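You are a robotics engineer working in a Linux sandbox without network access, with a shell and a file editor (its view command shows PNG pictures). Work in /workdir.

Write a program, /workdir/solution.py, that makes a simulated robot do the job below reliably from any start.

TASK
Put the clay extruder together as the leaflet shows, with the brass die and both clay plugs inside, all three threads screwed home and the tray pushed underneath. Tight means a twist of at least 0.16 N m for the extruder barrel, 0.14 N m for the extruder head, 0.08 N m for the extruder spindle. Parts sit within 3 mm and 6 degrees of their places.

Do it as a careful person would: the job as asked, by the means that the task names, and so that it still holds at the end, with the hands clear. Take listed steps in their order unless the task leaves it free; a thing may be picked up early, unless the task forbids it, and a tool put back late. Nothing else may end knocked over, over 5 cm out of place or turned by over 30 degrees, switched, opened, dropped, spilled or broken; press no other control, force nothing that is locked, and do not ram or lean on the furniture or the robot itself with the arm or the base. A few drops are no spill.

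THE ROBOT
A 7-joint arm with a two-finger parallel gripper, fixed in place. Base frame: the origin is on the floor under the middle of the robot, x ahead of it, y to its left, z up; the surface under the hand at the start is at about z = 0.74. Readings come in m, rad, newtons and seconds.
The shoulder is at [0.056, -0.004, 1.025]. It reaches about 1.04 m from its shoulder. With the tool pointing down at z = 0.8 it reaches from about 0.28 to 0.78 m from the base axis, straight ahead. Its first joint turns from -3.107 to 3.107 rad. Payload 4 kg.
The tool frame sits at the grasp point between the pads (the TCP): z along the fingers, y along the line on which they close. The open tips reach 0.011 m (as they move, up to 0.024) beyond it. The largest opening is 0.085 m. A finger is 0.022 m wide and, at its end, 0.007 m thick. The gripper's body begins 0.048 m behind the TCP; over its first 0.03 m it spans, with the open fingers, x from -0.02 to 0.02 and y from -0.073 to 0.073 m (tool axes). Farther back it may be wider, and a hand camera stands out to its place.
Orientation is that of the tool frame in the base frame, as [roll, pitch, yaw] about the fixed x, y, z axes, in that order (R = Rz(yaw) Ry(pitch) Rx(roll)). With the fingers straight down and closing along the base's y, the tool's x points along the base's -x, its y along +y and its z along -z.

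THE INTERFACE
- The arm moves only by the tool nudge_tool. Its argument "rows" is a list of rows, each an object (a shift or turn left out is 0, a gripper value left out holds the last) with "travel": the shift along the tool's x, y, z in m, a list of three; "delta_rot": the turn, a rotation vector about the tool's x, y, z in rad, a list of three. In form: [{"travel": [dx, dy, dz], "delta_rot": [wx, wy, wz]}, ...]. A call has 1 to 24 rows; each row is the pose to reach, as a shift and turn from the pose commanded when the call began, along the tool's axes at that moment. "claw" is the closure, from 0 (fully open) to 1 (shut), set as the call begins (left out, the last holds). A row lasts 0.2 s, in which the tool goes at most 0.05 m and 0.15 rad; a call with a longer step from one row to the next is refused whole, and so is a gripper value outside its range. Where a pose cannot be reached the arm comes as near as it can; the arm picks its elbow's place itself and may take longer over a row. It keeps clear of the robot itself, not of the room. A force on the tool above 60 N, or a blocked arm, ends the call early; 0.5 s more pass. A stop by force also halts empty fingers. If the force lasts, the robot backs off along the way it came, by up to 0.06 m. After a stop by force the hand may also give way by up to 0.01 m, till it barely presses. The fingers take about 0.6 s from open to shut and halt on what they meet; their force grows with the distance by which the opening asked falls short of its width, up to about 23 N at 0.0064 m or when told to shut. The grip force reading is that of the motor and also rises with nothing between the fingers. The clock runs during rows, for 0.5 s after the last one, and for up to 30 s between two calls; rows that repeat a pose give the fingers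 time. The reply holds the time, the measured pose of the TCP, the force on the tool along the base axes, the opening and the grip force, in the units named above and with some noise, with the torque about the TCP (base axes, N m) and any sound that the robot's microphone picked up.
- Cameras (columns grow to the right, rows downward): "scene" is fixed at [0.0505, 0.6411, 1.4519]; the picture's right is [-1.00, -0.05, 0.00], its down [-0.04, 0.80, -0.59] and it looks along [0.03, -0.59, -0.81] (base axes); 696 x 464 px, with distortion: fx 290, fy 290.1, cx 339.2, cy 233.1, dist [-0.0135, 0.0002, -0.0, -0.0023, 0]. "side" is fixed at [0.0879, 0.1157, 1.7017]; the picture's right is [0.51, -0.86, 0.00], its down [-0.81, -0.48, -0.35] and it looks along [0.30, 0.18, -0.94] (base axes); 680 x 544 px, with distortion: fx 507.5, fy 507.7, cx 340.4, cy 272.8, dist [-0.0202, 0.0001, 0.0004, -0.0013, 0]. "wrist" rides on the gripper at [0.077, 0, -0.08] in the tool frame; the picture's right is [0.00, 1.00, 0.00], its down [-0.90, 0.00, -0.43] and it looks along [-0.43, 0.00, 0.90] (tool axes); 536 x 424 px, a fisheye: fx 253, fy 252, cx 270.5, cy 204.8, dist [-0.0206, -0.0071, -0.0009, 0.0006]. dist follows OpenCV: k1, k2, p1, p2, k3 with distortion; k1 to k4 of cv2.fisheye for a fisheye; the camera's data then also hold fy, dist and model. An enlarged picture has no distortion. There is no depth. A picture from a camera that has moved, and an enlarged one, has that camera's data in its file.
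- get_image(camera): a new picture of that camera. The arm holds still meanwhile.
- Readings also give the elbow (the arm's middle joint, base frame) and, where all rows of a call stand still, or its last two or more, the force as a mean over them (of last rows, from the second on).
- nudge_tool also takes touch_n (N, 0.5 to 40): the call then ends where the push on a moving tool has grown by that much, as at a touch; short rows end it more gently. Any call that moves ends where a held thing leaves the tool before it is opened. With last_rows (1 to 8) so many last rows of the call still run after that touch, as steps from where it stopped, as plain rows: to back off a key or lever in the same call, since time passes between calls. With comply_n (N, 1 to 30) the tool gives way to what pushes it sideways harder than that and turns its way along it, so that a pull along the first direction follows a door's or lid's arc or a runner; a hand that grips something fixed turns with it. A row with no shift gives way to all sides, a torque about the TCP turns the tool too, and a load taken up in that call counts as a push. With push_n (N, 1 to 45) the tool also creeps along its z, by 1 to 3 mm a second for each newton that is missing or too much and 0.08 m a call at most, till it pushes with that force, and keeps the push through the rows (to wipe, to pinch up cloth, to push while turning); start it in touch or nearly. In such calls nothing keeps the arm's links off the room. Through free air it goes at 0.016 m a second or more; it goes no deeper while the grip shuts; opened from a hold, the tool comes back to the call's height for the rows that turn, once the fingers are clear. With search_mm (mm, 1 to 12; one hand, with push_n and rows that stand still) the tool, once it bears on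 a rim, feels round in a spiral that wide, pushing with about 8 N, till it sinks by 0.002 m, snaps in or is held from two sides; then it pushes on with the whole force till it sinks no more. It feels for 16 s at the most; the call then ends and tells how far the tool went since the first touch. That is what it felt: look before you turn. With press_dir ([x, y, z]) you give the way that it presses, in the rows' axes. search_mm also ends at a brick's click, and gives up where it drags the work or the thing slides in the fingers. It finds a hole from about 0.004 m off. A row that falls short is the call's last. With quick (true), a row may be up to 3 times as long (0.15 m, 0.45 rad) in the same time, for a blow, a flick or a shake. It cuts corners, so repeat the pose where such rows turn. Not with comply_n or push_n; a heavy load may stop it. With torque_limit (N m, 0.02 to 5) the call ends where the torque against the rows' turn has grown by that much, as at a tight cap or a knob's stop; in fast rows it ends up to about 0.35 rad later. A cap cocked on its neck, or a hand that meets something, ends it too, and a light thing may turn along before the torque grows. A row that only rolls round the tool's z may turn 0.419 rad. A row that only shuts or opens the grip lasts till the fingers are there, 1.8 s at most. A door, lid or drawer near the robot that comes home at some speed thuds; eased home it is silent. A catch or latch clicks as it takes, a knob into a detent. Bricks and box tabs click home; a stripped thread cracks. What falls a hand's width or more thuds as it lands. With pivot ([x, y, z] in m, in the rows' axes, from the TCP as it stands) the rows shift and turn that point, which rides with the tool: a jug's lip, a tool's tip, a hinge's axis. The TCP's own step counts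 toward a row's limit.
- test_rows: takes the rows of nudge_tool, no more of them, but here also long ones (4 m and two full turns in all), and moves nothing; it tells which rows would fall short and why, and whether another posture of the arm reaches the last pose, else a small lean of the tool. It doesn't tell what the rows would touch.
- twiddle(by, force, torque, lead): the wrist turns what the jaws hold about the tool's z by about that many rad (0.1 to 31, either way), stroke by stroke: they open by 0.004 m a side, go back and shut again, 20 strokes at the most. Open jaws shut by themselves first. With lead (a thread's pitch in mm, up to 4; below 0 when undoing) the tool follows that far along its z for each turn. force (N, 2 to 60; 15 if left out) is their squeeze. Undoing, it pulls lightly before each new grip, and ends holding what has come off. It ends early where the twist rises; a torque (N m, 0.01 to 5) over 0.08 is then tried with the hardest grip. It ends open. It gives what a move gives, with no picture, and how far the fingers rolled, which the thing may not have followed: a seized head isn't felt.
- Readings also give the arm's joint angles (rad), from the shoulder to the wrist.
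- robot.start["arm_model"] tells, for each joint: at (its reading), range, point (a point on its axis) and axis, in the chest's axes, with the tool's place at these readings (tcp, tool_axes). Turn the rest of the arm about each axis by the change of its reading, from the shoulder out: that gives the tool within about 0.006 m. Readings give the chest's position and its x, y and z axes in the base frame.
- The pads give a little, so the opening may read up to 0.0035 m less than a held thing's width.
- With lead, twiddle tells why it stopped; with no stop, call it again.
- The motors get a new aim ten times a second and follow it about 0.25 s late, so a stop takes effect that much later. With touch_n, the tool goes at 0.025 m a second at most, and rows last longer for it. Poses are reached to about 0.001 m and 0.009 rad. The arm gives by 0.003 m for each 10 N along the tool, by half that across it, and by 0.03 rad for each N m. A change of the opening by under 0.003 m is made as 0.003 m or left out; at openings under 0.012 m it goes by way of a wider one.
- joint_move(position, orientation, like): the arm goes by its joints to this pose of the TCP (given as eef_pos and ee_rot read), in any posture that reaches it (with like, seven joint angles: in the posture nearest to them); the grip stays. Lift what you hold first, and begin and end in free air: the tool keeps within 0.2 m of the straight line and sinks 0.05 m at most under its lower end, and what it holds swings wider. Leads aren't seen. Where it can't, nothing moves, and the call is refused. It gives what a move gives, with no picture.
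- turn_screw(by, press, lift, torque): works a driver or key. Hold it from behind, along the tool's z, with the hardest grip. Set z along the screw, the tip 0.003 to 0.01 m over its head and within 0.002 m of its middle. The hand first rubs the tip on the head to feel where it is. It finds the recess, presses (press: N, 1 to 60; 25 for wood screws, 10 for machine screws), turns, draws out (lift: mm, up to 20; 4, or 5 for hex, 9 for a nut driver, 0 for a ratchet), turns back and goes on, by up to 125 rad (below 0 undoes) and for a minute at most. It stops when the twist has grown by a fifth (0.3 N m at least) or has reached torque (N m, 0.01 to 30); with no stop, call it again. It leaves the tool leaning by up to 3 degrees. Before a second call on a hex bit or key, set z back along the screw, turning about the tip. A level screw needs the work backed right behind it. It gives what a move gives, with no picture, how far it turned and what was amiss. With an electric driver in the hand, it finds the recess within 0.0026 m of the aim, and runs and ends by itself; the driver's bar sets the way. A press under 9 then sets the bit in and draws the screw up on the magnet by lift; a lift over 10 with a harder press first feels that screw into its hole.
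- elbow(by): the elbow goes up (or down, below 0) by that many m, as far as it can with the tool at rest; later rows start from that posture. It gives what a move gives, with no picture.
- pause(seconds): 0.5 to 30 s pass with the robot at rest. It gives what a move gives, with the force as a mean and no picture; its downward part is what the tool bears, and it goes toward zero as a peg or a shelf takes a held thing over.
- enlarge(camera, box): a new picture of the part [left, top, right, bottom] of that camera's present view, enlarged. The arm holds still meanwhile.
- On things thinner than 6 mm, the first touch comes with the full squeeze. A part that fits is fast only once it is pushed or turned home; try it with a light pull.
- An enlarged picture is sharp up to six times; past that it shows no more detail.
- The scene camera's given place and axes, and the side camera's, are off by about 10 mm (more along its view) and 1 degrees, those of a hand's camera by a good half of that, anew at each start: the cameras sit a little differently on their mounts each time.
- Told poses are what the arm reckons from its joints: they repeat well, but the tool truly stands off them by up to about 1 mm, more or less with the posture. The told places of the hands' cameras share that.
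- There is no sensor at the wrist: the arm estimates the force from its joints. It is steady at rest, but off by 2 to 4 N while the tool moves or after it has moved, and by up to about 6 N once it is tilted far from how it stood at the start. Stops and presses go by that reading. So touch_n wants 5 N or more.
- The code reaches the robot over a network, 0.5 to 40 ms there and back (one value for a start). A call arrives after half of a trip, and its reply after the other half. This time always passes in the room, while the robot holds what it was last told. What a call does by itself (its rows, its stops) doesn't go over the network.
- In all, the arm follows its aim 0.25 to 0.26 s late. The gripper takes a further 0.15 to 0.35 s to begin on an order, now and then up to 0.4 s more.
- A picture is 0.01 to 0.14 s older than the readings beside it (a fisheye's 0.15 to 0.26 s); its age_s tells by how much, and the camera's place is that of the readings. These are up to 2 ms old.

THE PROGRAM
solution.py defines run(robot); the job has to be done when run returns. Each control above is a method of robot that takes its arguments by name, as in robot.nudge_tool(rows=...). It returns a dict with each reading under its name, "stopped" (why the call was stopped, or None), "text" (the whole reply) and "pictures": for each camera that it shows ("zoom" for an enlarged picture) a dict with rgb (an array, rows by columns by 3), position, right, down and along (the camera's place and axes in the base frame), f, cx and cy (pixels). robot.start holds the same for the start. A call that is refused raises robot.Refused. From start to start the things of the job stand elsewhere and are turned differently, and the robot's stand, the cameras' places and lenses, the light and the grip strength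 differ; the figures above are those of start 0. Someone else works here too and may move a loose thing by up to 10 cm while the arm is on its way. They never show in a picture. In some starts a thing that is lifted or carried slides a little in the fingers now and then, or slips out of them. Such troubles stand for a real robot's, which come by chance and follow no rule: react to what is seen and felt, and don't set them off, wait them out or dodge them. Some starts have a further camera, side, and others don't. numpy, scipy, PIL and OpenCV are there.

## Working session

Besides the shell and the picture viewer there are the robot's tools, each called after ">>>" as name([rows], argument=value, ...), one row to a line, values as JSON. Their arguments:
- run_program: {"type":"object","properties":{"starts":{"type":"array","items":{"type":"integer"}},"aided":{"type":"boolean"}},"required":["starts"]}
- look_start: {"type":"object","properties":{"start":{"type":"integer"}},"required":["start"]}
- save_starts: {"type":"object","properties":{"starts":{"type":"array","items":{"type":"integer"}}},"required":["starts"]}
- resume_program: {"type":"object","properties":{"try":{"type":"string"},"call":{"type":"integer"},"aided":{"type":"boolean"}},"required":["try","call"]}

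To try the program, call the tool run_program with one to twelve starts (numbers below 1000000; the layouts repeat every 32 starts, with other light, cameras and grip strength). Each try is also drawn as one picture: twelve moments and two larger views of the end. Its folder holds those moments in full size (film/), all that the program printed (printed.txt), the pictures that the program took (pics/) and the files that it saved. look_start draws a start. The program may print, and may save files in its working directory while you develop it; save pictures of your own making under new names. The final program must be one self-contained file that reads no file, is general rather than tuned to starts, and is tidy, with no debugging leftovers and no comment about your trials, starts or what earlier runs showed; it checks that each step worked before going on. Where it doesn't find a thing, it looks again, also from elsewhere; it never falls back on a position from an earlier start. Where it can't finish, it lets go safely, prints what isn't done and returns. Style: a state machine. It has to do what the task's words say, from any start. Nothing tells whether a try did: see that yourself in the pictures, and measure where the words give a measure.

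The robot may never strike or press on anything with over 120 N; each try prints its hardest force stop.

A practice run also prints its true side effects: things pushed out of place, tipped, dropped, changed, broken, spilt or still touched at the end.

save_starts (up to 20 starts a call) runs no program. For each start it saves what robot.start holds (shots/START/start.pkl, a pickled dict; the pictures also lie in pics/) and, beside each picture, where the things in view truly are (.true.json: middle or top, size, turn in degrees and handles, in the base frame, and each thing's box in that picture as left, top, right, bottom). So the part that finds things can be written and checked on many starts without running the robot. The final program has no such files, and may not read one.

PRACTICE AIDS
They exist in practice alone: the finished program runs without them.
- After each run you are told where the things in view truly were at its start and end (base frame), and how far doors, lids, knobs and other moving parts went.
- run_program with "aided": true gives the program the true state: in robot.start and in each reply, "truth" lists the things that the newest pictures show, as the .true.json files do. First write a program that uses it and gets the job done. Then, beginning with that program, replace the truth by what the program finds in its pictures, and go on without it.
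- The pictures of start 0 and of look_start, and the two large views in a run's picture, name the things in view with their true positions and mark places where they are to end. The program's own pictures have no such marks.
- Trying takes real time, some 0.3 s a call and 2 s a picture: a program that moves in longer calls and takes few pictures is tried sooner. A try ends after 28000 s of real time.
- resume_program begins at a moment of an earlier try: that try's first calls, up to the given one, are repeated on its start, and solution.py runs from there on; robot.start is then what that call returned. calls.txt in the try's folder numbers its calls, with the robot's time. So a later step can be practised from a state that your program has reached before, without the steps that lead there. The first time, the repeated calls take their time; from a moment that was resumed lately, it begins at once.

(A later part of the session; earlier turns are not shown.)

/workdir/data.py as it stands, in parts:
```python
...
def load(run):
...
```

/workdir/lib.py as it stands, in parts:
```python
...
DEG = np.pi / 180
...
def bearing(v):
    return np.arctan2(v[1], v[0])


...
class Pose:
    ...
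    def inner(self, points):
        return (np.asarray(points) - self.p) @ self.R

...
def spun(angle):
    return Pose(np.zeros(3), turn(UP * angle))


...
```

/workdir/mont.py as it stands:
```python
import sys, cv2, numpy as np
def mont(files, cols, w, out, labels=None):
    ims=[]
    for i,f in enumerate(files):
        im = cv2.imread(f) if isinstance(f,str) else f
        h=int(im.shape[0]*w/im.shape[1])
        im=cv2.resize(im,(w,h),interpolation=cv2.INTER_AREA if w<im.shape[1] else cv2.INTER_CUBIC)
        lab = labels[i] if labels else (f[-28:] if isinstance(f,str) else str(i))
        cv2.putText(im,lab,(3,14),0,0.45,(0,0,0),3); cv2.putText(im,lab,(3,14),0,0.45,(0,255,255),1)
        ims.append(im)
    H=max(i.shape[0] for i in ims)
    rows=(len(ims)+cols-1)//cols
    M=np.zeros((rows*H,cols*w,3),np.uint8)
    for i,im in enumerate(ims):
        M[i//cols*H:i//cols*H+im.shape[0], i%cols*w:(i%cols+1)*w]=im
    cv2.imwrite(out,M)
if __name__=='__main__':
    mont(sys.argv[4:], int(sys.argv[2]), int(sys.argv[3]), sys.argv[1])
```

```bash
cd /workdir && cat src/70_job.py
```

```text
# ---------------------------------------------------------------- the job

@dataclass(frozen=True)
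class Step:
    """A part and the heights (mm over the table) of its foot as it goes in."""
    name: str
    entry: float            # where it meets the stack
    engaged: float          # below which it may be let go
    rest: float             # where it stops by itself
    seat: float             # where it belongs
    torque: float = 0       # N m that screw it home, with a margin
    purchase: float = 0     # how far over its foot the fingertips stay for that
    pitch: float = 1.5

    kind = property(lambda self: KINDS[self.name])
    drops_in = property(lambda self: self.entry - self.rest > 20)


STEPS = [Step("die", 64, 61.5, 59.8, 59.8),
         Step("barrel", 74, 65, 58.5, 54, 0.26, 62),
         Step("plug", 142, 138, 74, 74),
         Step("plug", 142, 138, 97, 97),
         Step("piston", 142, 138, 120, 120),
         Step("head", 142, 138.5, 136.5, 132, 0.23, 0),
         Step("spindle", 158, 156.3, 154.5, 144, 0.14, 48, 2.5),
         Step("tray", 16, 10, 10, 10)]
TRAY_OUT = -103             # mm along the tunnel, of the tray's middle: before the mouth,
TRAY_HOME = -23             # and against the back wall


class State(Enum):
    SURVEY = "survey"
    FETCH = "fetch"
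    REARRANGE = "rearrange"
    DRAW_STAND = "draw_stand"
    INSERT = "insert"
    REGRIP = "regrip"
    SCREW = "screw"
    CHECK = "check"
    SLIDE_TRAY = "slide_tray"
    REGRIP_TRAY = "regrip_tray"
    SEAT_TRAY = "seat_tray"
    CHECK_TRAY = "check_tray"
    RECOVER = "recover"
    FINISH = "finish"
    DONE = "done"


class Assembly:
    """The state machine. Each state is a method that returns the next state."""
    MOST_SETBACKS = 10      # in one step
    MOST_STATES = 60        # in one step
    STROKES = 6.9           # rad that a part is turned before the hand is centred anew
    STROKE_START = 1.2      # the last joint's angle that leaves room for full strokes

    def __init__(self, robot):
        self.robot = robot
        self.hand = Handler(robot)
        self.arm, self.scene, self.planner = self.hand.arm, self.hand.scene, self.hand.planner
        self.steps = list(STEPS)
        self.surveys = self.setbacks = self.states = 0
        self.offered = False        # whether the step's part may be on the stand already
        self.foot = 0.0             # its height there, in mm
        self.tight = False          # whether it has been screwed till the twist rose
        self.seen = None            # the stand's pose as it appears from the hand's present place
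        self.tray = None

    step = property(lambda self: self.steps[0])

    def run(self):
        state = State.SURVEY
        while state is not State.DONE:
            log('==', state.name, self.steps[0].name if self.steps else '')
            try:
                following = getattr(self, state.value)()
            except (Setback, self.robot.Refused) as trouble:
                print(f"{state.value}: {trouble}")
                log('SETBACK', trouble)
                self.setbacks += 1
                following = State.DONE if state is State.FINISH else State.RECOVER
            self.states += 1
            spent = self.setbacks > self.MOST_SETBACKS or self.states > self.MOST_STATES
            state = State.FINISH if spent and following is not State.DONE else following
        print("Not done: " + ", ".join(step.name for step in self.steps) if self.steps
              else "The extruder is assembled.")

    def next_step(self):
        step = self.steps.pop(0)
        if self.steps:
            self.scene.stack.append((step.kind, step.seat))
        self.setbacks = self.states = 0
        self.offered = self.tight = False
        return State.FETCH if self.steps else State.FINISH

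    def goals(self):
        """The poses at which the step's part may be let go."""
        if self.step.kind.shape is TRAY:
            return [self.scene.on_stand(self.step.rest, TRAY_HOME)]
        return all_round(self.scene.on_stand(self.step.entry - 3))

    def survey(self):
        wanted = [step.name for step in self.steps]
        for _ in range(2):
            self.hand.survey(wanted, self.surveys)
            self.surveys += 1
            if all(len(self.scene.all(name)) >= wanted.count(name) for name in wanted):
                break
        return State.FETCH

    def fetch(self):
        things = self.scene.all(self.step.name)
        if not things:
            raise Setback(f"the {self.step.name} is not to be seen")
        if self.steps[1:] and self.planner.stand_shift() is not None:
            return State.DRAW_STAND
        for thing in things:
            pick = self.planner.direct_pick(thing, self.goals())
            if pick:
                self.hand.take(thing, *pick)
                self.offered = True
                return State.SLIDE_TRAY if thing.shape is TRAY else State.INSERT
        return State.REARRANGE

    def rearrange(self):
        for thing in self.scene.all(self.step.name):
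            pick = self.planner.roundabout_pick(thing)
            if pick:
                self.hand.take(thing, *pick)
                self.hand.set_down()
                return State.SURVEY
        raise Setback(f"the hand cannot get at the {self.step.name}")

    def draw_stand(self):
        self.hand.slide_stand(self.planner.stand_shift())
        return State.FETCH

    def hover(self, lift, top):
        """Brings the held part near its goal, sighting the top of the stack on the way."""
        hand, step = self.hand, self.step
        point, size = top.pose.outer(0.8 * top.shape.height * UP), 0.19 if top.shape is STAND else 0.09
        for _ in range(3):
            grip = hand.grip
            ease, tool = self.planner.best_tool(self.scene.room(hand.held), self.goals(), grip,
                                                self.STROKE_START if step.torque else 0.0)
            if not ease:
                raise Setback(f"the {step.name} cannot be brought to its place as it is held")
            tool = tool.shifted(lift)
            aside = hand.sighting_pose(tool, top)
            hand.travel(aside)
            self.seen = hand.sight(hand.camera.close_up(point, size), top)
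            if self.seen is None:
                raise Setback("the stand is not where it was")
            if aside is not tool:
                hand.travel(tool)
            hand.measure_hold()
            if angle_between(hand.grip.hold.z, grip.hold.z) < 4 * DEG:
                return
        raise Setback(f"the {step.name} keeps turning in the fingers")

    def insert(self):
        hand, arm, step = self.hand, self.arm, self.step
        self.hover(0.033 * UP, self.scene.top())
        room, part = self.scene.room(hand.held), hand.held_pose()
        upright = Pose(self.seen.p, swing(part.z, UP) @ part.R)

        def tool_at(foot):
            return upright.shifted(foot * MM * UP) @ hand.grip.hold.inverse()

        def foot():
            return self.seen.inner(hand.held_pose().p)[2] / MM

        lowest = step.entry - 10 if step.drops_in else step.rest - 3
        while lowest < step.engaged - 1 and min(room.gap(tool_at(lowest), width) for width in
                                                (hand.grip.width, hand.grip.opening)) < 1 * MM:
            lowest += 1
        arm.settle(tool_at(step.entry + 4))
        hand.creep(tool_at(lowest))
        log('insert', step.name, 'foot', foot(), 'lowest', lowest, arm.force)
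        if foot() > step.engaged:
            arm.follow([arm.aim] * 3, push_n=8, search_mm=4, press_dir=(arm.aim.R.T @ -UP).tolist())
            log('searched', 'foot', foot(), arm.stopped)
        self.foot = foot()
        if not hand.is_holding():
            raise Setback(f"the {step.name} slipped out of the fingers")
        if self.foot > step.engaged + 1.3:
            arm.move(tool_at(step.entry + 30), step=0.01)
            raise Setback(f"the {step.name} did not go in")
        self.scene.loose.remove(hand.held)
        if step.torque and angle_between(arm.pose.z, -UP) < 3 * DEG:
            return State.SCREW
        hand.let_go()
        return State.CHECK

    def screwing_pose(self, side):
        """The upright hand round the step's part, with its camera toward the side."""
        height = (self.foot + self.step.purchase) * MM + fingertip(self.hand.grip.width)
        return Pose.of(self.seen.p + height * UP, -UP, side)

    def regrip(self):
        hand, arm, step = self.hand, self.arm, self.step
        part = Thing(step.kind, self.scene.on_stand(self.foot))
        hand.hold(None, grips(step.kind)[0])
        self.seen = self.scene.stand
        side = heading(bearing(self.seen.p - hand.base) + self.STROKE_START)
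        arm.set_opening(hand.grip.opening)
        with self.scene.including(part):
            hand.travel(backed(self.screwing_pose(side), 0.045))
        self.seen = hand.sight(hand.camera.close_up(part.centre, 1.3 * part.shape.size), part)
        if self.seen is None:
            raise Setback(f"the {step.name} is not where it was")
        if hand.creep(self.screwing_pose(side), 5 * MM):
            raise Setback(f"the fingers met something on their way to the {step.name}")
        arm.settle(self.screwing_pose(side))
        if self.tight:
            arm.call("twiddle", by=-2.2, lead=-step.pitch, torque=2 * step.torque)
        if self.tight or self.foot > step.rest + 1.5:
            arm.set_opening(0)
            hand.creep(arm.aim.shifted(-7 * MM * UP))
        return State.SCREW

    def screw(self):
        hand, arm, step = self.hand, self.arm, self.step
        hand.hold(None)
        side, self.foot = arm.pose.x, min(self.foot, step.rest)
        sink = step.pitch * self.STROKES / (2 * np.pi)
        for _ in range(int((step.rest - step.seat) / sink) + 4):
            roll = arm.joints[6]
            arm.call("twiddle", by=self.STROKES, lead=step.pitch, torque=step.torque)
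            if arm.stopped:
                break
            self.foot = max(step.seat, self.foot - sink)
            start = self.screwing_pose(side)
            arm.sweep([start @ spun((roll - arm.joints[6]) / 2), start])
            arm.elbow_up()
            arm.settle(start)
        self.tight = "twist" in (arm.stopped or "")
        hand.let_go()
        arm.elbow_up()
        if not self.tight:
            raise Setback(f"the {step.name} did not come tight")
        return State.CHECK

    def check(self):
        """Measures how high the step's part sits on the stack."""
        hand, step, scene = self.hand, self.step, self.scene
        part = Thing(step.kind, scene.on_stand(step.rest))
        self.arm.set_opening(Arm.OPENING)
        if step.drops_in:
            point, size = scene.on_stand(step.entry - 15).p, 0.07
            looks = product((0, 60, -60), ((0, 8), (12, 4), (24, 16), (30, 28)), (0.18,))
        else:
            point, size = part.centre - 0.015 * UP, 0.17 if step.seat < 100 else 0.13
            looks = product((0, 60, -60), ((0, 38), (45, 5), (30, -10), (22, -15)), (0.24, 0.3))
        with scene.including(part):
            hand.take_viewpoint(point, looks)
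        view = hand.camera.close_up(point, size)
        seen = hand.sight(view, scene.top(), part)
        if seen is None:
            raise Setback("the stand is not where it was")
        scene.stand = levelled(seen)
        spins = range(0, step.kind.period, 5) or [0]
        guesses = [seen.shifted(foot * MM * UP) @ spun(angle * DEG)
                   for foot in np.arange(step.seat, step.rest + 9, 2) for angle in spins]
        fit = fit_shape(part.shape, view, guesses, grid(1.6 * MM), spread([0.8, 0.8, 3], [1, 1, 4]),
                        [(thing.shape, thing.pose.at_height(thing.pose.p[2] + seen.p[2] - TABLE_Z))
                         for thing in scene.fixed()])
        self.foot = seen.inner(fit.pose.p)[2] / MM
        log('check', step.name, round(fit.support, 2), round(fit.merit), 'foot', round(self.foot, 2), 'seat', step.seat, 'tilt', round(angle_between(fit.pose.z, UP) / DEG, 1), np.round(seen.inner(fit.pose.p)[:2] * 1000, 1))
        if fit.support < (0.5 if step.drops_in else 0.33) or self.foot < step.seat - 3:
            self.offered = False
            return State.SURVEY
        if step.torque:
            return self.next_step() if self.tight and self.foot < step.seat + 1.8 else State.REGRIP
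        if self.foot > step.seat + 2.8:
            raise Setback(f"the {step.name} sits too high")
        return self.next_step()

    def tray_pose(self, depth, height):
        """The tool's pose with the held tray at that place before or in the tunnel."""
        return self.seen @ Pose(np.array([0, depth, height]) * MM) @ self.hand.grip.hold.inverse()

    def slide_tray(self):
        hand, step = self.hand, self.step
        self.hover((TRAY_OUT - TRAY_HOME) * MM * self.scene.stand.y + 0.028 * UP, self.scene.fixed()[0])
        if (hand.creep(self.tray_pose(TRAY_OUT, step.entry), 5 * MM)
                or hand.creep(self.tray_pose(TRAY_HOME - 8, step.entry - 1), 4 * MM)):
            log('tray stop', self.seen.inner(hand.held_pose().p) * 1000, self.arm.force)
            self.arm.move(self.tray_pose(TRAY_OUT, step.entry + 1), step=0.01)
            raise Setback("the tray met something on its way into the tunnel")
        self.scene.loose.remove(hand.held)
        return State.SEAT_TRAY

    def seat_tray(self):
        """Pushes the held tray against the back wall and lets it down."""
        hand, arm, step = self.hand, self.arm, self.step
        arm.settle(self.tray_pose(TRAY_HOME - 4, step.seat + 2))
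        hand.creep(self.tray_pose(TRAY_HOME + 2, step.seat + 2), 1 * MM)
        log('seated', self.seen.inner(hand.held_pose().p) * 1000, self.arm.force, arm.stopped)
        hand.creep(arm.pose.shifted(-2 * MM * UP), 1 * MM)
        hand.let_go()
        return State.CHECK_TRAY

    def check_tray(self):
        hand, scene = self.hand, self.scene
        point = scene.on_stand(30, -60).p
        stack = [(thing.shape, thing.pose) for thing in scene.fixed()]
        hand.take_viewpoint(point, product((0, 60, -60), ((10, 5), (20, 15), (30, 22), (35, 10)), (0.3, 0.36)), stack[1:])
        view = hand.camera.close_up(point, 0.19)
        stand = fit_shape(STAND, view, [scene.stand], grid(8 * MM), spread([4, 4, 0.5], [0.3, 0.3, 2]), stack[1:])
        guesses = [stand.pose @ Pose(np.array([0, depth, self.step.seat]) * MM)
                   for depth in range(TRAY_HOME, -70, -4)]
        fit = fit_shape(TRAY, view, guesses, grid(4 * MM), spread([3, 3, 0.5], [0.5, 0.5, 3]), stack)
        miss = stand.pose.inner(fit.pose.p)[:2] / MM - [0, TRAY_HOME]
        log('tray', round(stand.support, 2), (stand.pose.p - scene.stand.p) * 1000, round(fit.support, 2), 'miss', miss, 'yaw', wrap(bearing(fit.pose.x) - bearing(stand.pose.x)) / DEG)
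        if min(stand.support, fit.support) < 0.4:
            self.offered = False
            return State.SURVEY
        scene.stand, self.tray = levelled(stand.pose), Thing(self.step.kind, fit.pose)
        return self.next_step() if np.linalg.norm(miss) < 2.2 else State.REGRIP_TRAY

    def regrip_tray(self):
        """Takes hold of the tray where it lies in the tunnel."""
        room, self.seen = self.scene.room(), self.scene.stand
        ease, tool, grip = max(((*self.planner.best_tool(room, [self.tray.pose], grip), grip)
                                for grip in grips(self.step.kind)), key=lambda pick: pick[0] - pick[2].cost)
        if not ease:
            raise Setback("the hand cannot get at the tray in the tunnel")
        with self.scene.including(self.tray):
            self.hand.grasp(self.tray, grip, tool)
        return State.SEAT_TRAY

    def recover(self):
        hand, arm = self.hand, self.arm
        arm.call("pause", seconds=1.5)
        if hand.held and hand.is_holding():
            if self.offered and self.setbacks % 3:
                hand.confirm_stand()
                return State.SLIDE_TRAY if hand.held.shape is TRAY else State.INSERT
            hand.set_down()
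        else:
            hand.hold(None)
            if arm.pose.p[2] < TABLE_Z + 0.25:
                arm.set_opening(max(arm.width + 6 * MM, 0.012))
                hand.draw_back()
        arm.elbow_up()
        if not self.offered:
            return State.SURVEY
        hand.confirm_stand()
        return State.CHECK_TRAY if self.step.kind.shape is TRAY else State.CHECK

    def finish(self):
        """Leaves the hand empty and high above the table."""
        hand = self.hand
        if hand.held and hand.is_holding():
            hand.set_down()
        hand.hold(None)
        azimuth = bearing(self.arm.pose.p - hand.base)
        hand.travel(Pose.of(hand.base + 0.42 * heading(azimuth) + (TABLE_Z + 0.33) * UP, -UP, heading(azimuth)))
        return State.DONE


def run(robot):
    Assembly(robot).run()
```

```bash
cd /workdir && cat build.sh ev.sh lg.sh ck.py ed.py fm.py sh.py tr.py t8.py measure.py; cat dev/proxy.py; ls runs | tail -30; nproc
```

```text
#!/bin/bash
# build.sh [experiment [checkpoint.pkl]]: without argument the final program
cd /workdir
if [ -z "$1" ]; then cat src/*.py | grep -v '^ *log(' > solution.py
else cat src/*.py | sed 's/^def run(robot):/def real_run(robot):/' > solution.py; cat dev/proxy.py dev/aid.py dev/$1.py >> solution.py
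  if [ -n "$2" ]; then python3 -c "import sys,base64,zlib;print('CK=',base64.b64encode(zlib.compress(open('$2','rb').read())))" >> solution.py; else echo 'CK=None' >> solution.py; fi
fi
cat src/*.py > lib.py; echo 'log = lambda *a: None' >> lib.py
python3 -m py_compile solution.py
#!/bin/bash
# ev.sh run [from-regex] [lines]: events only
f=$(ls -d runs/$1*)/log.txt
sed -n "/${2:-.}/,\$p" $f | grep -v '^CKPT' | awk '/^#/{n=$1; if($0~/twidd/){sub(/ \[.* q \[/," q [");sub(/mean force: \[[^]]*\]/,"");print} else if($0~/heard/){print n,"heard",$NF}; next} /^==/{print $0,n;next} {print}' | grep -v '^eef_pos\|^ee_rot\|^ft_force\|^mean force\|^moment\|^width\|^gripper_f\|^joint\|^elbow\|^chest\|^stopped in' | sed 's/np.float64//g; s/array//g; s/  */ /g; s/\([0-9]\.[0-9][0-9][0-9]\)[0-9]*/\1/g' | cut -c1-190 | head -${3:-70}
#!/bin/bash
# lg.sh run [from-regex]: compact log
f=$(ls -d runs/$1*)/log.txt
sed -n "/${2:-.}/,\$p" $f | grep -v ' pic \|^lean' | sed 's/ q \[[^]]*\]//; s/ M \[[^]]*\]//; s/mean force: \[[^]]*\]//; s/; the commanded pose.*//; s/the force on the tool changed by as much as was asked/TOUCH/; s/out of reach, approached as far as the arm can/OOR/; s/  */ /g' | cut -c1-${3:-220}
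import pickle,glob,types,lib,numpy as np
from lib import *
np.set_printoptions(precision=4, suppress=True, linewidth=200)
def getck(run,name):
    f=sorted(glob.glob(f'runs/{run}/ck_*{name}*.pkl'),key=lambda s:int(s.split('ck_')[1].split('_')[0]))[0]; print(f)
    class U(pickle.Unpickler):
        def persistent_load(s,p): return types.SimpleNamespace() if p[0]=='robot' else KINDS[p[1]] if p[0]=='kind' else getattr(lib,p[1])
    return U(open(f,'rb')).load()
def sub(f,a,b):
    f='src/'+f; s=open(f).read(); assert s.count(a)==1,(f,s.count(a),a); open(f,'w').write(s.replace(a,b))
def swap(f,a,b,new):
    f='src/'+f; s=open(f).read(); i=s.index(a); j=s.index(b,i) if b else len(s); open(f,'w').write(s[:i]+new+s[j:])
import sys,glob,re
from mont import mont
# fm.py width cols run:call[_k] ...
fs=[]
for a in sys.argv[3:]:
    r,c=a.split(':'); k=c.split('_')[1] if '_' in c else '1'; c=int(c.split('_')[0])
    l=[f for f in sorted(glob.glob(f'runs/{r}/fit_*_{k}.jpg')) if int(re.search(r'fit_(\d+)',f).group(1))>=c]
    fs.append(l[0])
mont(fs,int(sys.argv[2]),int(sys.argv[1]),'v/a.png',[f[5:-4].replace('start','').replace('/fit_',' ') for f in fs])
import sys
from measure import *
start,cam,views=load(sys.argv[1]); ns=[int(a) for a in sys.argv[3:]]
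vs=[next(v for v in views if v.n>=n) for n in ns]
mont([v.rgb[:,:,::-1].copy() for v in vs],min(4,len(vs)),int(sys.argv[2]),'v/a.png',['%d %s'%(v.n,v.tag) for v in vs])
import sys,pickle
D=pickle.load(open(f'runs/{sys.argv[1]}/shots.pkl','rb')); last={}
for i,s in enumerate(D['shots']):
    for n in sys.argv[2:]:
        l=[(t['centre'],t['tilt'],t['yaw'] if n in('stand','tray') else '') for t in s['truth'] or [] if n in t['name']]
        if l and l!=last.get(n): print(i,s['n'],s['tag'],n,*l); last[n]=l
import pickle, numpy as np, lib, sys
from lib import *
from lay2 import things
def world(s):
    st=pickle.load(open(f'shots/{s}/start.pkl','rb')); K=Kinematics(st); sc=Scene(); th=things(s)
    def P(t,z): return Pose(np.r_[t['centre'][:2],z])@spun(t['yaw']*DEG)
    g=lambda n:[t for t in th if n in t['name']]
    sc.stand=P(g('stand')[0],.74); sc.stack=[(x.kind,x.seat) for x in STEPS[:-1]]
    sc.boards=[P(t,.74) for t in g('ware board')]
    tray=Thing(KINDS['tray'],P(g('tray')[0],.752)); sc.loose=[tray,Thing(KINDS['holder'],P(g('spindle')[0],.752))]
    return K,sc,tray
if __name__=='__main__':
  opts=[(0,0),(20,10),(30,10),(38,10),(46,10)]
  for s in range(32):
    try: K,sc,tray=world(s)
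    except IndexError: print(s,'-'); continue
    pl=Planner(K,sc); room=sc.room(tray); o=[]
    for lean,off in opts:
        best=(0,0,0)
        for sg in (1,-1):
          for spin in (0,np.pi):
            side=-sg*np.cos(spin)
            g=pinch_grip(np.array([side*off,-53.7,14])*MM,2.6*MM,(7 if lean<15 else 3)*MM,sg*lean*DEG,spin,0)
            a=pl.best_tool(room,tray.alike(),g)[0]; b=pl.best_tool(room,[sc.on_stand(10,-23)],g)[0]
            best=max(best,(min(a,b),a,b))
        o.append('%d:%.1f/%.1f'%(lean,best[1],best[2]))
    print(s,'r%.2f'%np.linalg.norm((tray.centre-K.base)[:2]),' '.join(o))
from data import *; from mont import mont
from scipy.optimize import least_squares
def nudge(P,d): return Pose(P.p+d[:3],turn(d[3:6])@P.R)
def draw(v,shape,pose,scale=2,beside=(),crop=True):
    pts,px,nm=v.edges(shape,pose,beside); im=cv2.resize(v.rgb[:,:,::-1],None,fx=scale,fy=scale,interpolation=cv2.INTER_CUBIC)
    if len(px):
        off,w=v.nearest_edges(px,nm,2)
        for p,o,ww in zip(px,off,w):
            cv2.circle(im,tuple(np.round((p+.5)*scale-.5).astype(int)),2 if scale>1 else 1,(255,0,0) if abs(o)<1.5 and ww>.4 else (255,0,255),-1)
        if crop:
            c=((px.min(0)+px.max(0))/2*scale).astype(int); h=int((px.max(0)-px.min(0)).max()*scale/2)+20
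            im=cv2.copyMakeBorder(im,h,h,h,h,0)[c[1]:c[1]+2*h,c[0]:c[0]+2*h].copy()
    return im
def measure(make,par,pose,views,cam,free,mount=False,reaches=(12,8,5,3,2,2,1.5,1.5),fixpose=(),slop=True):
    """par: dict of dims; free: names"""
    par=dict(par); npose=6
    for v in views:
        if not hasattr(v,'dx'): v.dx=np.zeros(2)
    sh=make(par)
    for v in views:
        pts,px,nm=v.edges(sh,pose); g=np.stack(np.meshgrid(np.arange(-12,12.1,1),np.arange(-12,12.1,1)),-1).reshape(-1,1,2)
        q=px[None]+g; sl=np.linalg.norm(v.sample(q+nm*.5)-v.sample(q-nm*.5),axis=2); v.dx=g[np.argmax((sl/(sl+10)).sum(1)),0]
    for reach in reaches:
        shape=make(par); data=[]
        dsh=[make({**par,k:par[k]+1e-3}) for k in free]
        A=[];b=[];W=[];nv=len(views)
        for iv,v in enumerate(views):
            eye=pose.inner(v.eye.p); L=shape.outline(eye)
            keep=v.shows(pose.outer(L[:,:3]))&~shape.hides(L[:,:3],eye)
            pts=L[keep,:3]; px=v.pixels(pose.outer(pts)); al=unit(v.pixels(pose.outer(pts+1e-4*L[keep,3:]))-px); nm=al[:,::-1]*[1,-1]
            off,w=v.nearest_edges(px+v.dx,nm,reach); w=w*np.clip(1-(off/(1.5*reach))**2,0,1)**2
            J=[]
            for k in range(6):
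                d=np.zeros(6); d[k]=1e-5; J.append(((v.pixels(nudge(pose,d).outer(pts))-px)*nm).sum(1)/1e-5*1e-3*(1 if k<3 else 17.45))
            m0=cam.mount
            for k in range(6):
                d=np.zeros(6); d[k]=1e-5; cam.mount=nudge(m0,d); J.append(((v.pixels(pose.outer(pts))-px)*nm).sum(1)/1e-5*1e-3*(1 if k<3 else 17.45)); cam.mount=m0
            for s2 in dsh:
                L2=s2.outline(eye)
                J.append(((v.pixels(pose.outer(L2[keep,:3]))-px)*nm).sum(1)/1e-3 if len(L2)==len(L) else 0*off)
            S=np.zeros((len(off),2*nv)); S[:,2*iv:2*iv+2]=nm
            A.append(np.hstack([np.array(J).T,S])); b.append(off); W.append(w)
        A=np.vstack(A);b=np.concatenate(b);W=np.concatenate(W)
        pr=np.r_[[1e-3]*6,[1e-2 if mount else 1e9]*6,[0.3]*len(free),[1 if slop else 1e9]*(2*nv)]
        for k in fixpose: pr[k]=1e9
        x0=np.r_[np.zeros(12+len(free)),np.concatenate([v.dx for v in views])]
        x=np.linalg.solve(A.T@(A*W[:,None])+np.diag(pr),A.T@(W*b)-pr*x0*(1 if slop else 0))
        sc=np.r_[[1e-3]*3,[DEG]*3]
        pose=nudge(pose,x[:6]*sc); cam.mount=nudge(cam.mount,x[6:12]*sc)
        for k,d in zip(free,x[12:]): par[k]+=d
        for iv,v in enumerate(views): v.dx=v.dx+x[12+len(free)+2*iv:][:2]
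    print('rms',np.sqrt((W*b*b).sum()/W.sum()).round(2),'support',W.mean().round(2),'pose',pose.p,np.degrees(bearing(pose.x)).round(1),'z',pose.z)
    print({k:round(float(par[k]),2) for k in par}); print('dx',np.round([v.dx for v in views],1).ravel())
    return par,pose,make(par)
class Moved:
    pass


# ======================= development only =======================
import pickle, time, traceback
np.set_printoptions(precision=4, suppress=True, linewidth=200)
_t0 = time.time()
_log = open('log.txt', 'w')
def log(*a):
    print(*a, file=_log, flush=True)
class Proxy:
    def __init__(s, robot):
        s._r = robot; s.start = robot.start; s.Refused = robot.Refused; s.n = 0; s.shots = []; s.state = robot.start; s.truth = {}; s.tag = ''
        s._truth(robot.start)
    def _truth(s, r):
        for n in set(t['name'] for t in r.get('truth') or []):
            s.truth[n] = [t for t in r['truth'] if t['name'] == n]
    def T(s, n, i=0):
        return [t for k, v in s.truth.items() if n in k for t in v][i]
    def __getattr__(s, name):
        def f(**kw):
            try: r = getattr(s._r, name)(**kw)
            except s.Refused as e:
                log('REFUSED', name, e); raise
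            s.n += 1; s._truth(r)
            opt = {k: (round(v, 3) if isinstance(v, float) else v) for k, v in kw.items() if k not in ('rows', 'like', 'position', 'orientation')}
            if 'eef_pos' in r:
                s.state = r
                known = ('time_s', 'eef_pos', 'ee_rot', 'ft_force', 'moment', 'width', 'gripper_force', 'joint angles', 'elbow', 'chest', 'joints allow')
                extra = [l for l in r['text'].split('\n') if not l.startswith(known)]
                log('#%d %.1f/%d %s' % (s.n, r['time_s'], time.time() - _t0, name[:5]), len(kw.get('rows', [])), opt or '', np.round(np.array(r['eef_pos']) * 1000, 1), 'F', r['ft_force'], 'M', r['moment'], 'w%.1f g%.0f' % (r['width'] * 1000, r['gripper_force']), 'q', np.round(r['joint angles'], 2), ' | '.join(extra))
            elif r.get('pictures'):
                for k, pc in r['pictures'].items():
                    pc = dict(pc); pc['jpg'] = cv2.imencode('.jpg', pc.pop('rgb')[:, :, ::-1], [cv2.IMWRITE_JPEG_QUALITY, 97, cv2.IMWRITE_JPEG_SAMPLING_FACTOR, cv2.IMWRITE_JPEG_SAMPLING_FACTOR_444])[1].tobytes()
                    s.shots.append(dict(n=s.n, tag=s.tag, kind=k, pic=pc, opt=opt, truth=r.get('truth'), state={k: v for k, v in s.state.items() if k not in ('pictures', 'truth')}))
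                log('#%d pic %d' % (s.n, len(s.shots) - 1), s.tag, opt)
            else: log('#%d' % s.n, name, r['text'])
            return r
        return f
    def save(s):
        st = dict(s.start); st['pictures'] = {k: {a: b for a, b in v.items() if a != 'rgb'} for k, v in st.get('pictures', {}).items()}
        pickle.dump(dict(start=st, shots=s.shots), open('shots.pkl', 'wb'))
def run(robot):
    px = Proxy(robot)
    try: experiment(px)
    except Exception:
        log(traceback.format_exc()); print(traceback.format_exc()[-600:])
    finally: px.save()
004_start0
005_start0
006_start0
007_start0
008_start0
009_start0
010_start0
011_start0
012_start103
012_start108
012_start110
012_start111
012_start117
012_start120
013_start224
013_start225
013_start226
013_start227
014_start224
014_start225
014_start226
014_start227
015_start142
015_start143
015_start149
015_start152
015_start157
015_start158
015_start224
015_start227
2
```

```bash
cd /workdir && ./ev.sh 015_start227 'FETCH tray' 120 | cut -c1-220; ls runs/015_start227 | grep -i tray | head -60
```

```text
== FETCH tray 
take tray lean 32 0.66 [ 0.066 -1.077 -0.169] tilt 0.5 0.1
hold tray 0.7 49 0.8 70 [-1.4 -0. 0.3 -0.3 0.2 0.2] [-2.7 0.1 -2. -0.4 -6.4 0.3]
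== SLIDE_TRAY tray #319
share 0.772
SETBACK no clear way for the arm
== RECOVER tray #319
refind stand 0.59 86 [ 0.403 0.413 -0.732]
== SLIDE_TRAY tray #323
share 0.772
SETBACK no clear way for the arm
== RECOVER tray #323
refind stand 0.58 85 [ 0.057 -0.258 -0.677]
== SLIDE_TRAY tray #326
share 0.772
SETBACK no clear way for the arm
== RECOVER tray #326
refind stand 0.58 82 [ 0.169 0.467 -0.957]
== CHECK_TRAY tray #335
tray 0.56 [ 0.017 0.267 -0.210] 0.06 miss [-1.486 -3.543] yaw -0.274
== SURVEY tray #337
refind stand 0.58 83 [ 0.172 -0.026 -0.753]
survey boards [(([0.244, 0.559, 0.739]), 137), (([0.629, 0.155, 0.739]), 132)] clutter [1925, 1500]
identify blue [0.102 0.536] [('other die', (0.8), 61)] T 0 [0.107 0.534 0.758]
identify red [0.230 0.419] [('head', (0.15), -50), ('other die', (0.74), 57)] T 0 [0.232 0.419 0.758 ]
identify yellow [0.610 0.061] [('tray', (0.57), 80), ('die', (0.12), -25)] T 1 [0.609 0.058 0.760]
== FETCH tray #354
take tray lean 32 0.62 [-0.392 1.422 -0.286] tilt 0.9 0.3
hold tray 0.64 38 0.71 54 [-2.9 0.1 0.2 0.3 -3.1 -0.2] [-3.4 -0.4 -0.8 0.6 -5.8 -0.4]
== SLIDE_TRAY tray #362
share 0.772
sight stand 0.59 57 [ 1.2 -0. -0.1]
hold tray 0.74 60 0.72 60 [-0.1 0.2 -0.6 -0.7 0.1 0.3] [ 0.8 0.4 -2.4 -0.9 -0.3 0.4]
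tray stop [ 0.344 -90.511 15.412] [ 2.2 -1.1 -2.2]
SETBACK the tray met something on its way into the tunnel
== RECOVER tray #370
refind stand 0.56 78 [-0.206 -0.525 -0.054]
== SLIDE_TRAY tray #374
share 0.772
sight stand 0.57 50 [ 0.6 0.4 -0.2]
hold tray 0.71 56 0.72 57 [ 0.6 -0.2 -0.5 -0. -0.1 0. ] [ 0.4 -0.1 -0.1 -0.2 -0. 0.1]
== SEAT_TRAY tray #379
seated [ -0.183 -23.338 12.655] [-2.3 -3.6 2.7] None
== CHECK_TRAY tray #388
tray 0.49 [-0.743 1.290 -0.204] 0.83 miss [-3.000 -0.016] yaw -0.786
== REGRIP_TRAY tray #390
take tray lean 32 0.6 [ 3.382 -1.438 0.165] tilt 0.5 0.9
== SEAT_TRAY tray #396
seated [ 0.272 -21.849 11.489] [ 1.6 -5.1 -0.3] None
== CHECK_TRAY tray #402
tray 0.48 [ 0.616 -0.883 -0.269] 0.79 miss [-3.136 0.539] yaw -0.002
== REGRIP_TRAY tray #404
take tray lean 32 0.62 [ 2.125 -1.924 -0.232] tilt 0.3 0.5
== SEAT_TRAY tray #410
seated [ -0.639 -21.691 11.558] [-1. -2.1 -2.1] None
== CHECK_TRAY tray #416
tray 0.47 [ 0.047 0.220 -0.368] 0.82 miss [-2.698 0.296] yaw -0.243
== REGRIP_TRAY tray #418
take tray lean 32 0.68 [ 1.899 -1.838 -0.242] tilt 0.6 0.6
== SEAT_TRAY tray #424
seated [ -0.512 -21.903 11.526] [ 1.3 -1.8 -1.7] None
== CHECK_TRAY tray #433
tray 0.49 [ 0.305 0.437 -0.237] 0.82 miss [-3.046 -0.115] yaw -0.490
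== REGRIP_TRAY tray #435
take tray lean 32 0.7 [ 1.835 -2.172 -0.13 ] tilt 0.6 0.8
== SEAT_TRAY tray #441
seated [ -0.445 -22.574 11.856] [ 0.4 -2.4 -1. ] None
== CHECK_TRAY tray #448
tray 0.48 [-0.467 -0.154 -0.244] 0.82 miss [-2.602 0.404] yaw 0.027
== REGRIP_TRAY tray #450
take tray lean 32 0.69 [ 2.212 -1.856 -0.056] tilt 0.5 0.4
== SEAT_TRAY tray #456
seated [ -0.561 -21.669 11.026] [ 0.3 -2.4 -2.7] None
== CHECK_TRAY tray #462
tray 0.47 [-0.217 -0.035 -0.334] 0.82 miss [-3.018 0.465] yaw -0.092
== REGRIP_TRAY tray #464
take tray lean 32 0.68 [ 1.754 -1.348 -0.002] tilt 0.6 0.2
== SEAT_TRAY tray #470
seated [ -0.361 -21.752 11.846] [ 1.7 -0.8 -2. ] None
== CHECK_TRAY tray #477
tray 0.49 [ 0.161 -0.267 -0.295] 0.82 miss [-2.758 0.321] yaw 0.032
== REGRIP_TRAY tray #479
take tray lean 32 0.66 [ 1.869 -1.107 0.250] tilt 0.6 0.3
== SEAT_TRAY tray #485
seated [ -0.679 -21.806 11.440] [-0.2 -3.7 -1.9] None
== CHECK_TRAY tray #491
tray 0.47 [ 0.531 0.338 -0.302] 0.82 miss [-2.692 -0.064] yaw -0.318
== REGRIP_TRAY tray #493
take tray lean 32 0.68 [ 1.696 -2.290 -0.210] tilt 0.5 0.5
== SEAT_TRAY tray #499
seated [ -0.244 -22.329 11.794 ] [-0.8 -0.7 -2.2] None
== CHECK_TRAY tray #506
tray 0.47 [-0.272 -0.170 -0.367] 0.83 miss [-3.053 0.448] yaw -0.000
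== REGRIP_TRAY tray #508
take tray lean 32 0.7 [ 1.956 -1.560 -0.130] tilt 0.5 0.4
== SEAT_TRAY tray #514
seated [ -0.828 -22.083 12.066] [ 0.5 -1.3 -2.7] None
== CHECK_TRAY tray #521
tray 0.49 [ 0.029 -0.003 -0.237] 0.81 miss [-2.795 0.199] yaw 0.219
== REGRIP_TRAY tray #523
take tray lean 32 0.71 [ 1.935 -1.480 0.098] tilt 0.5 0.4
== SEAT_TRAY tray #529
seated [ -0.598 -22.081 11.985] [ 0.2 -3.9 -2.4] None
== CHECK_TRAY tray #538
tray 0.48 [ 0.200 0.037 -0.332 ] 0.84 miss [-2.965 0.086] yaw 0.022
== REGRIP_TRAY tray #540
take tray lean 32 0.67 [ 1.731 -2.013 0.061] tilt 0.5 1.0
== SEAT_TRAY tray #547
seated [ -0.193 -22.357 11.336] [ 0.1 -1.4 -1.8] None
== CHECK_TRAY tray #553
tray 0.49 [ 0.003 -0.156 -0.306] 0.82 miss [-2.054 0.067] yaw 0.000
== FINISH #555
ck_311_FETCH_tray.pkl
ck_319_RECOVER_tray.pkl
ck_323_RECOVER_tray.pkl
ck_326_RECOVER_tray.pkl
ck_354_FETCH_tray.pkl
ck_370_RECOVER_tray.pkl
```

```bash
cd /workdir && cat > t9.py <<'E'
import sys,pickle,numpy as np
from lib import *
np.set_printoptions(precision=2, suppress=True)
D=pickle.load(open(f'runs/{sys.argv[1]}/shots.pkl','rb')); st=None
for i,s in enumerate(D['shots']):
    T={t['name']:t for t in s['truth'] or []}
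    a=[t for n,t in T.items() if 'stand' in n]; b=[t for n,t in T.items() if 'tray' in n]
    if a: st=Pose(np.r_[a[0]['centre'][:2],.74])@spun(a[0]['yaw']*DEG)
    if b and st and np.linalg.norm(np.array(b[0]['centre'][:2])-st.p[:2])<.13:
        print(s['n'],st.inner(b[0]['centre'])*1000,b[0]['tilt'],b[0]['yaw'],round(bearing(st.x)/DEG,1))
print(a,b)
E
python3 t9.py 015_start227 | head -30; ./lg.sh 015_start227 '^#379' 200 | head -40
```

```text
323 [-55.8   -0.25 258.  ] 32 -136.0 -54.0
326 [-56.39  -1.06 258.  ] 32 -136.0 -54.0
366 [  -3.04 -102.86   48.  ] 6 -54.0 -54.0
367 [  -3.04 -102.86   48.  ] 6 -54.0 -54.0
374 [ 49.99  14.36 257.  ] 32 -136.0 -54.0
376 [  -1.42 -104.03   46.  ] 6 -54.0 -54.0
377 [  -2.23 -103.45   46.  ] 6 -54.0 -54.0
390 [ -2.27 -21.84  21.  ] 0 -55.0 -54.0
393 [ -2.27 -21.84  21.  ] 0 -55.0 -54.0
404 [ -2.27 -21.84  21.  ] 0 -54.0 -54.0
407 [ -2.27 -21.84  21.  ] 0 -54.0 -54.0
418 [ -2.27 -21.84  21.  ] 0 -54.0 -54.0
421 [ -2.27 -21.84  21.  ] 0 -54.0 -54.0
435 [ -2.27 -21.84  21.  ] 0 -54.0 -54.0
438 [ -2.27 -21.84  21.  ] 0 -54.0 -54.0
450 [ -2.27 -21.84  21.  ] 0 -54.0 -54.0
453 [ -2.27 -21.84  21.  ] 0 -54.0 -54.0
464 [ -2.27 -21.84  21.  ] 0 -54.0 -54.0
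467 [ -2.27 -21.84  21.  ] 0 -54.0 -54.0
479 [ -2.27 -21.84  21.  ] 0 -54.0 -54.0
482 [ -2.27 -21.84  21.  ] 0 -54.0 -54.0
493 [ -1.46 -22.42  21.  ] 0 -54.0 -54.0
496 [ -1.46 -22.42  21.  ] 0 -54.0 -54.0
508 [ -2.27 -21.84  21.  ] 0 -54.0 -54.0
511 [ -2.27 -21.84  21.  ] 0 -54.0 -54.0
523 [ -2.27 -21.84  21.  ] 0 -53.0 -54.0
526 [ -2.27 -21.84  21.  ] 0 -53.0 -54.0
540 [ -2.27 -21.84  21.  ] 0 -54.0 -54.0
544 [ -2.27 -21.84  21.  ] 0 -54.0 -54.0
555 [ -2.05 -23.23  21.  ] 0 -54.0 -54.0
#379 884.9/1246 nudge 20 {'touch_n': 7.0} [370.2 338.9 785.9] F [2.0, -2.0, -1.2] w3.2 g19 
== SEAT_TRAY tray
#380 885.8/1248 nudge 2 [372.8 340.9 785.4] F [0.2, -2.1, 3.7] w3.2 g19 
#381 886.8/1250 nudge 2 [373.4 341.4 784.4] F [-0.1, -3.5, 6.1] w3.2 g19 
#382 887.7/1252 nudge 2 [373.4 341.6 783.8] F [-0.8, -3.2, 7.0] w3.2 g20 
#383 888.7/1254 nudge 2 [373.4 341.5 783.1] F [0.1, -2.3, 7.3] w3.2 g19 
#384 891.0/1260 nudge 9 {'touch_n': 7.0} [376.1 343.6 783.6] F [-2.3, -3.6, 2.7] w3.2 g19 
seated [ -0.1836 -23.338 12.6553] [-2.3 -3.6 2.7] None
#385 892.4/1263 nudge 4 {'touch_n': 7.0} [376. 343.7 783.3] F [0.7, -1.5, 3.5] w3.2 g20 
#386 894.1/1265 nudge 2 {'claw': 0.852} [375.9 343.7 783.2] F [1.4, -0.3, -0.4] w12.9 g0 
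#387 895.4/1266 nudge 3 [369.4 352.9 805.4] F [2.8, -1.0, -1.5] w12.9 g0 
#388 896.4/1267 nudge 2 [360.3 366.2 836.7] F [1.1, 0.3, -1.2] w12.9 g0 
== CHECK_TRAY tray
#389 899.8/1270 nudge 14 [333.4 274.3 963.6] F [2.9, -2.2, -2.4] w12.9 g0 
tray 0.49 [-0.7437 1.2902 -0.2043] 0.83 miss [-3.0007 -0.0167] yaw -0.7865531617655152
== REGRIP_TRAY tray
#391 901.1/1272 nudge 2 {'claw': 0.852} [333.5 274.6 963.6] F [3.0, -2.1, -2.4] w12.9 g0 
#392 904.5/1274 nudge 14 [351. 375.7 839.6] F [2.3, 0.6, -0.7] w12.9 g0 
take tray lean 32 0.6 [ 3.3824 -1.4386 0.1655] tilt 0.5 0.9
#394 905.5/1276 nudge 2 [362.8 359.9 814. ] F [3.5, 0.1, -1.3] w12.9 g0 
#395 907.8/1278 nudge 9 {'touch_n': 7.0} [376.1 343. 781. ] F [2.5, -3.0, 1.6] w12.9 g0 
#396 909.0/1281 nudge 2 {'claw': 1.0} [376. 342. 781.1] F [2.4, -3.3, 2.1] w3.2 g19 
== SEAT_TRAY tray
#397 909.9/1283 nudge 2 [372. 340. 783.7] F [4.1, -2.9, -1.6] w3.2 g19 
#398 911.9/1288 nudge 7 {'touch_n': 7.0} [376.4 343.4 783.8] F [1.6, -5.1, -0.3] w2.8 g19 
seated [ 0.2726 -21.8498 11.4894] [ 1.6 -5.1 -0.3] None
#399 913.2/1290 nudge 4 {'touch_n': 7.0} [376.4 343.1 782.2] F [2.6, -2.7, 0.2] w3.2 g19 
#400 914.6/1292 nudge 2 {'claw': 0.852} [376.3 343.6 782.1] F [3.0, -1.1, -0.9] w12.9 g0 
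#401 915.7/1293 nudge 3 [368.4 355. 803.4] F [3.2, 0.4, -3.1] w12.9 g0 
#402 916.7/1293 nudge 2 [356.6 370.9 832.2] F [2.4, 0.3, -2.2] w12.9 g0 
== CHECK_TRAY tray
#403 920.1/1296 nudge 14 [333. 275.4 963.1] F [3.9, 0.9, -2.0] w12.9 g0 
tray 0.48 [ 0.6168 -0.883 -0.2692] 0.79 miss [-3.1368 0.5396] yaw -0.002719748100697231
== REGRIP_TRAY tray
#405 921.4/1298 nudge 2 {'claw': 0.852} [333.1 275.6 963.1] F [4.3, 1.0, -1.9] w12.9 g0 
#406 924.8/1300 nudge 14 [351.7 375.1 839.6] F [1.0, -1.2, -1.5] w12.9 g0 
take tray lean 32 0.62 [ 2.125 -1.9246 -0.2324] tilt 0.3 0.5
#408 925.8/1302 nudge 2 [363.1 359.8 814. ] F [1.8, 0.9, -2.7] w12.9 g0 
#409 928.2/1304 nudge 9 {'touch_n': 7.0} [375.7 343. 781.2] F [3.6, 0.9, -0.5] w12.9 g0 
#410 929.5/1306 nudge 2 {'claw': 1.0} [375.9 343. 781.1] F [3.9, 0.0, 0.2] w2.8 g19 
```

```bash
cd /workdir && python3 fm.py 520 3 015_start227:378 015_start227:389 015_start227:389_2 015_start227:393 015_start227:403 015_start227:403_2; cat dev/full.py dev/aid.py
```

```text
def experiment(px):
    global log
    A=Assembly(px); plain=log
    def log(*a):
        plain(*a)
        if a and a[0]=='==':
            px.tag=a[1]+' '+a[2]
            if a[1] in('FETCH','INSERT','SCREW','REGRIP','PUSH_TRAY','RECOVER'): ckpt(px,A,a[1]+'_'+a[2])
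            px.save()
    A.run()
_fs=fit_shape
def _overlay(shape,view,fit,beside):
    im=view.rgb[:,:,::-1].copy(); _,px,nm=view.edges(shape,fit.pose,beside)
    for p in px: cv2.circle(im,tuple(np.round(p).astype(int).tolist()),1,(255,0,255),-1)
    n=view.camera.arm.robot.n; _overlay.k[n]=_overlay.k.get(n,0)+1
    cv2.imwrite('fit_%04d_%d.jpg'%(n,_overlay.k[n]),im,[cv2.IMWRITE_JPEG_QUALITY,85])
_overlay.k={}
def fit_shape(shape,view,guesses,shifts,prior,beside=(),tries=4):
    f=_fs(shape,view,guesses,shifts,prior,beside,tries)
    if not view.camera.arm.robot.tag.startswith('SURVEY') and _overlay.k.get(view.camera.arm.robot.n,0)<3: _overlay(shape,view,f,beside)
    return f
def from_truth(px, H):
    names = {'stand': 'stand', 'brass': 'die', 'barrel': 'barrel', 'plug': 'plug', 'piston': 'piston', 'extruder head': 'head', 'spindle': 'spindle', 'tray': 'tray', 'star die': 'other die', 'ribbon die': 'other die'}
    H.scene.things.clear(); H.scene.boards.clear()
    for k, l in px.truth.items():
        for t in l:
            c = np.array(t['centre']); R = turn(UP * t['yaw'] * DEG)
            if 'board' in k: H.scene.boards.append(Pose(c, R))
            for a, b in names.items():
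                if a in k:
                    kind = KINDS[b]
                    H.scene.things.append(Thing(kind, Pose(c - R @ kind.shape.middle, R)))
                    H.scene.things[-1].truth = t
    for t in H.scene.all('spindle'):
        H.scene.things.append(Thing(KINDS['holder'], t.pose))
import io, base64, zlib
class _P(pickle.Pickler):
    def persistent_id(s, o):
        if isinstance(o, Proxy): return ('robot',)
        if isinstance(o, Kind): return ('kind', o.name)
        if isinstance(o, type) and globals().get(o.__name__) is o and o.__module__ == __name__: return ('cls', o.__name__)
    def reducer_override(s, o):
        if isinstance(o, np.ndarray) and o.ndim == 3 and o.size > 100000: return np.zeros, (o.shape, o.dtype)
        return NotImplemented
def ckpt(px, obj, name):
    _P(open('ck_%d_%s.pkl' % (px.n, name), 'wb'), 2).dump(obj); log('CKPT', name, px.n)
def restore(px):
    class U(pickle.Unpickler):
        def persistent_load(s, p): return px if p[0] == 'robot' else KINDS[p[1]] if p[0] == 'kind' else globals()[p[1]]
    return U(io.BytesIO(zlib.decompress(base64.b64decode(CK)))).load()
```

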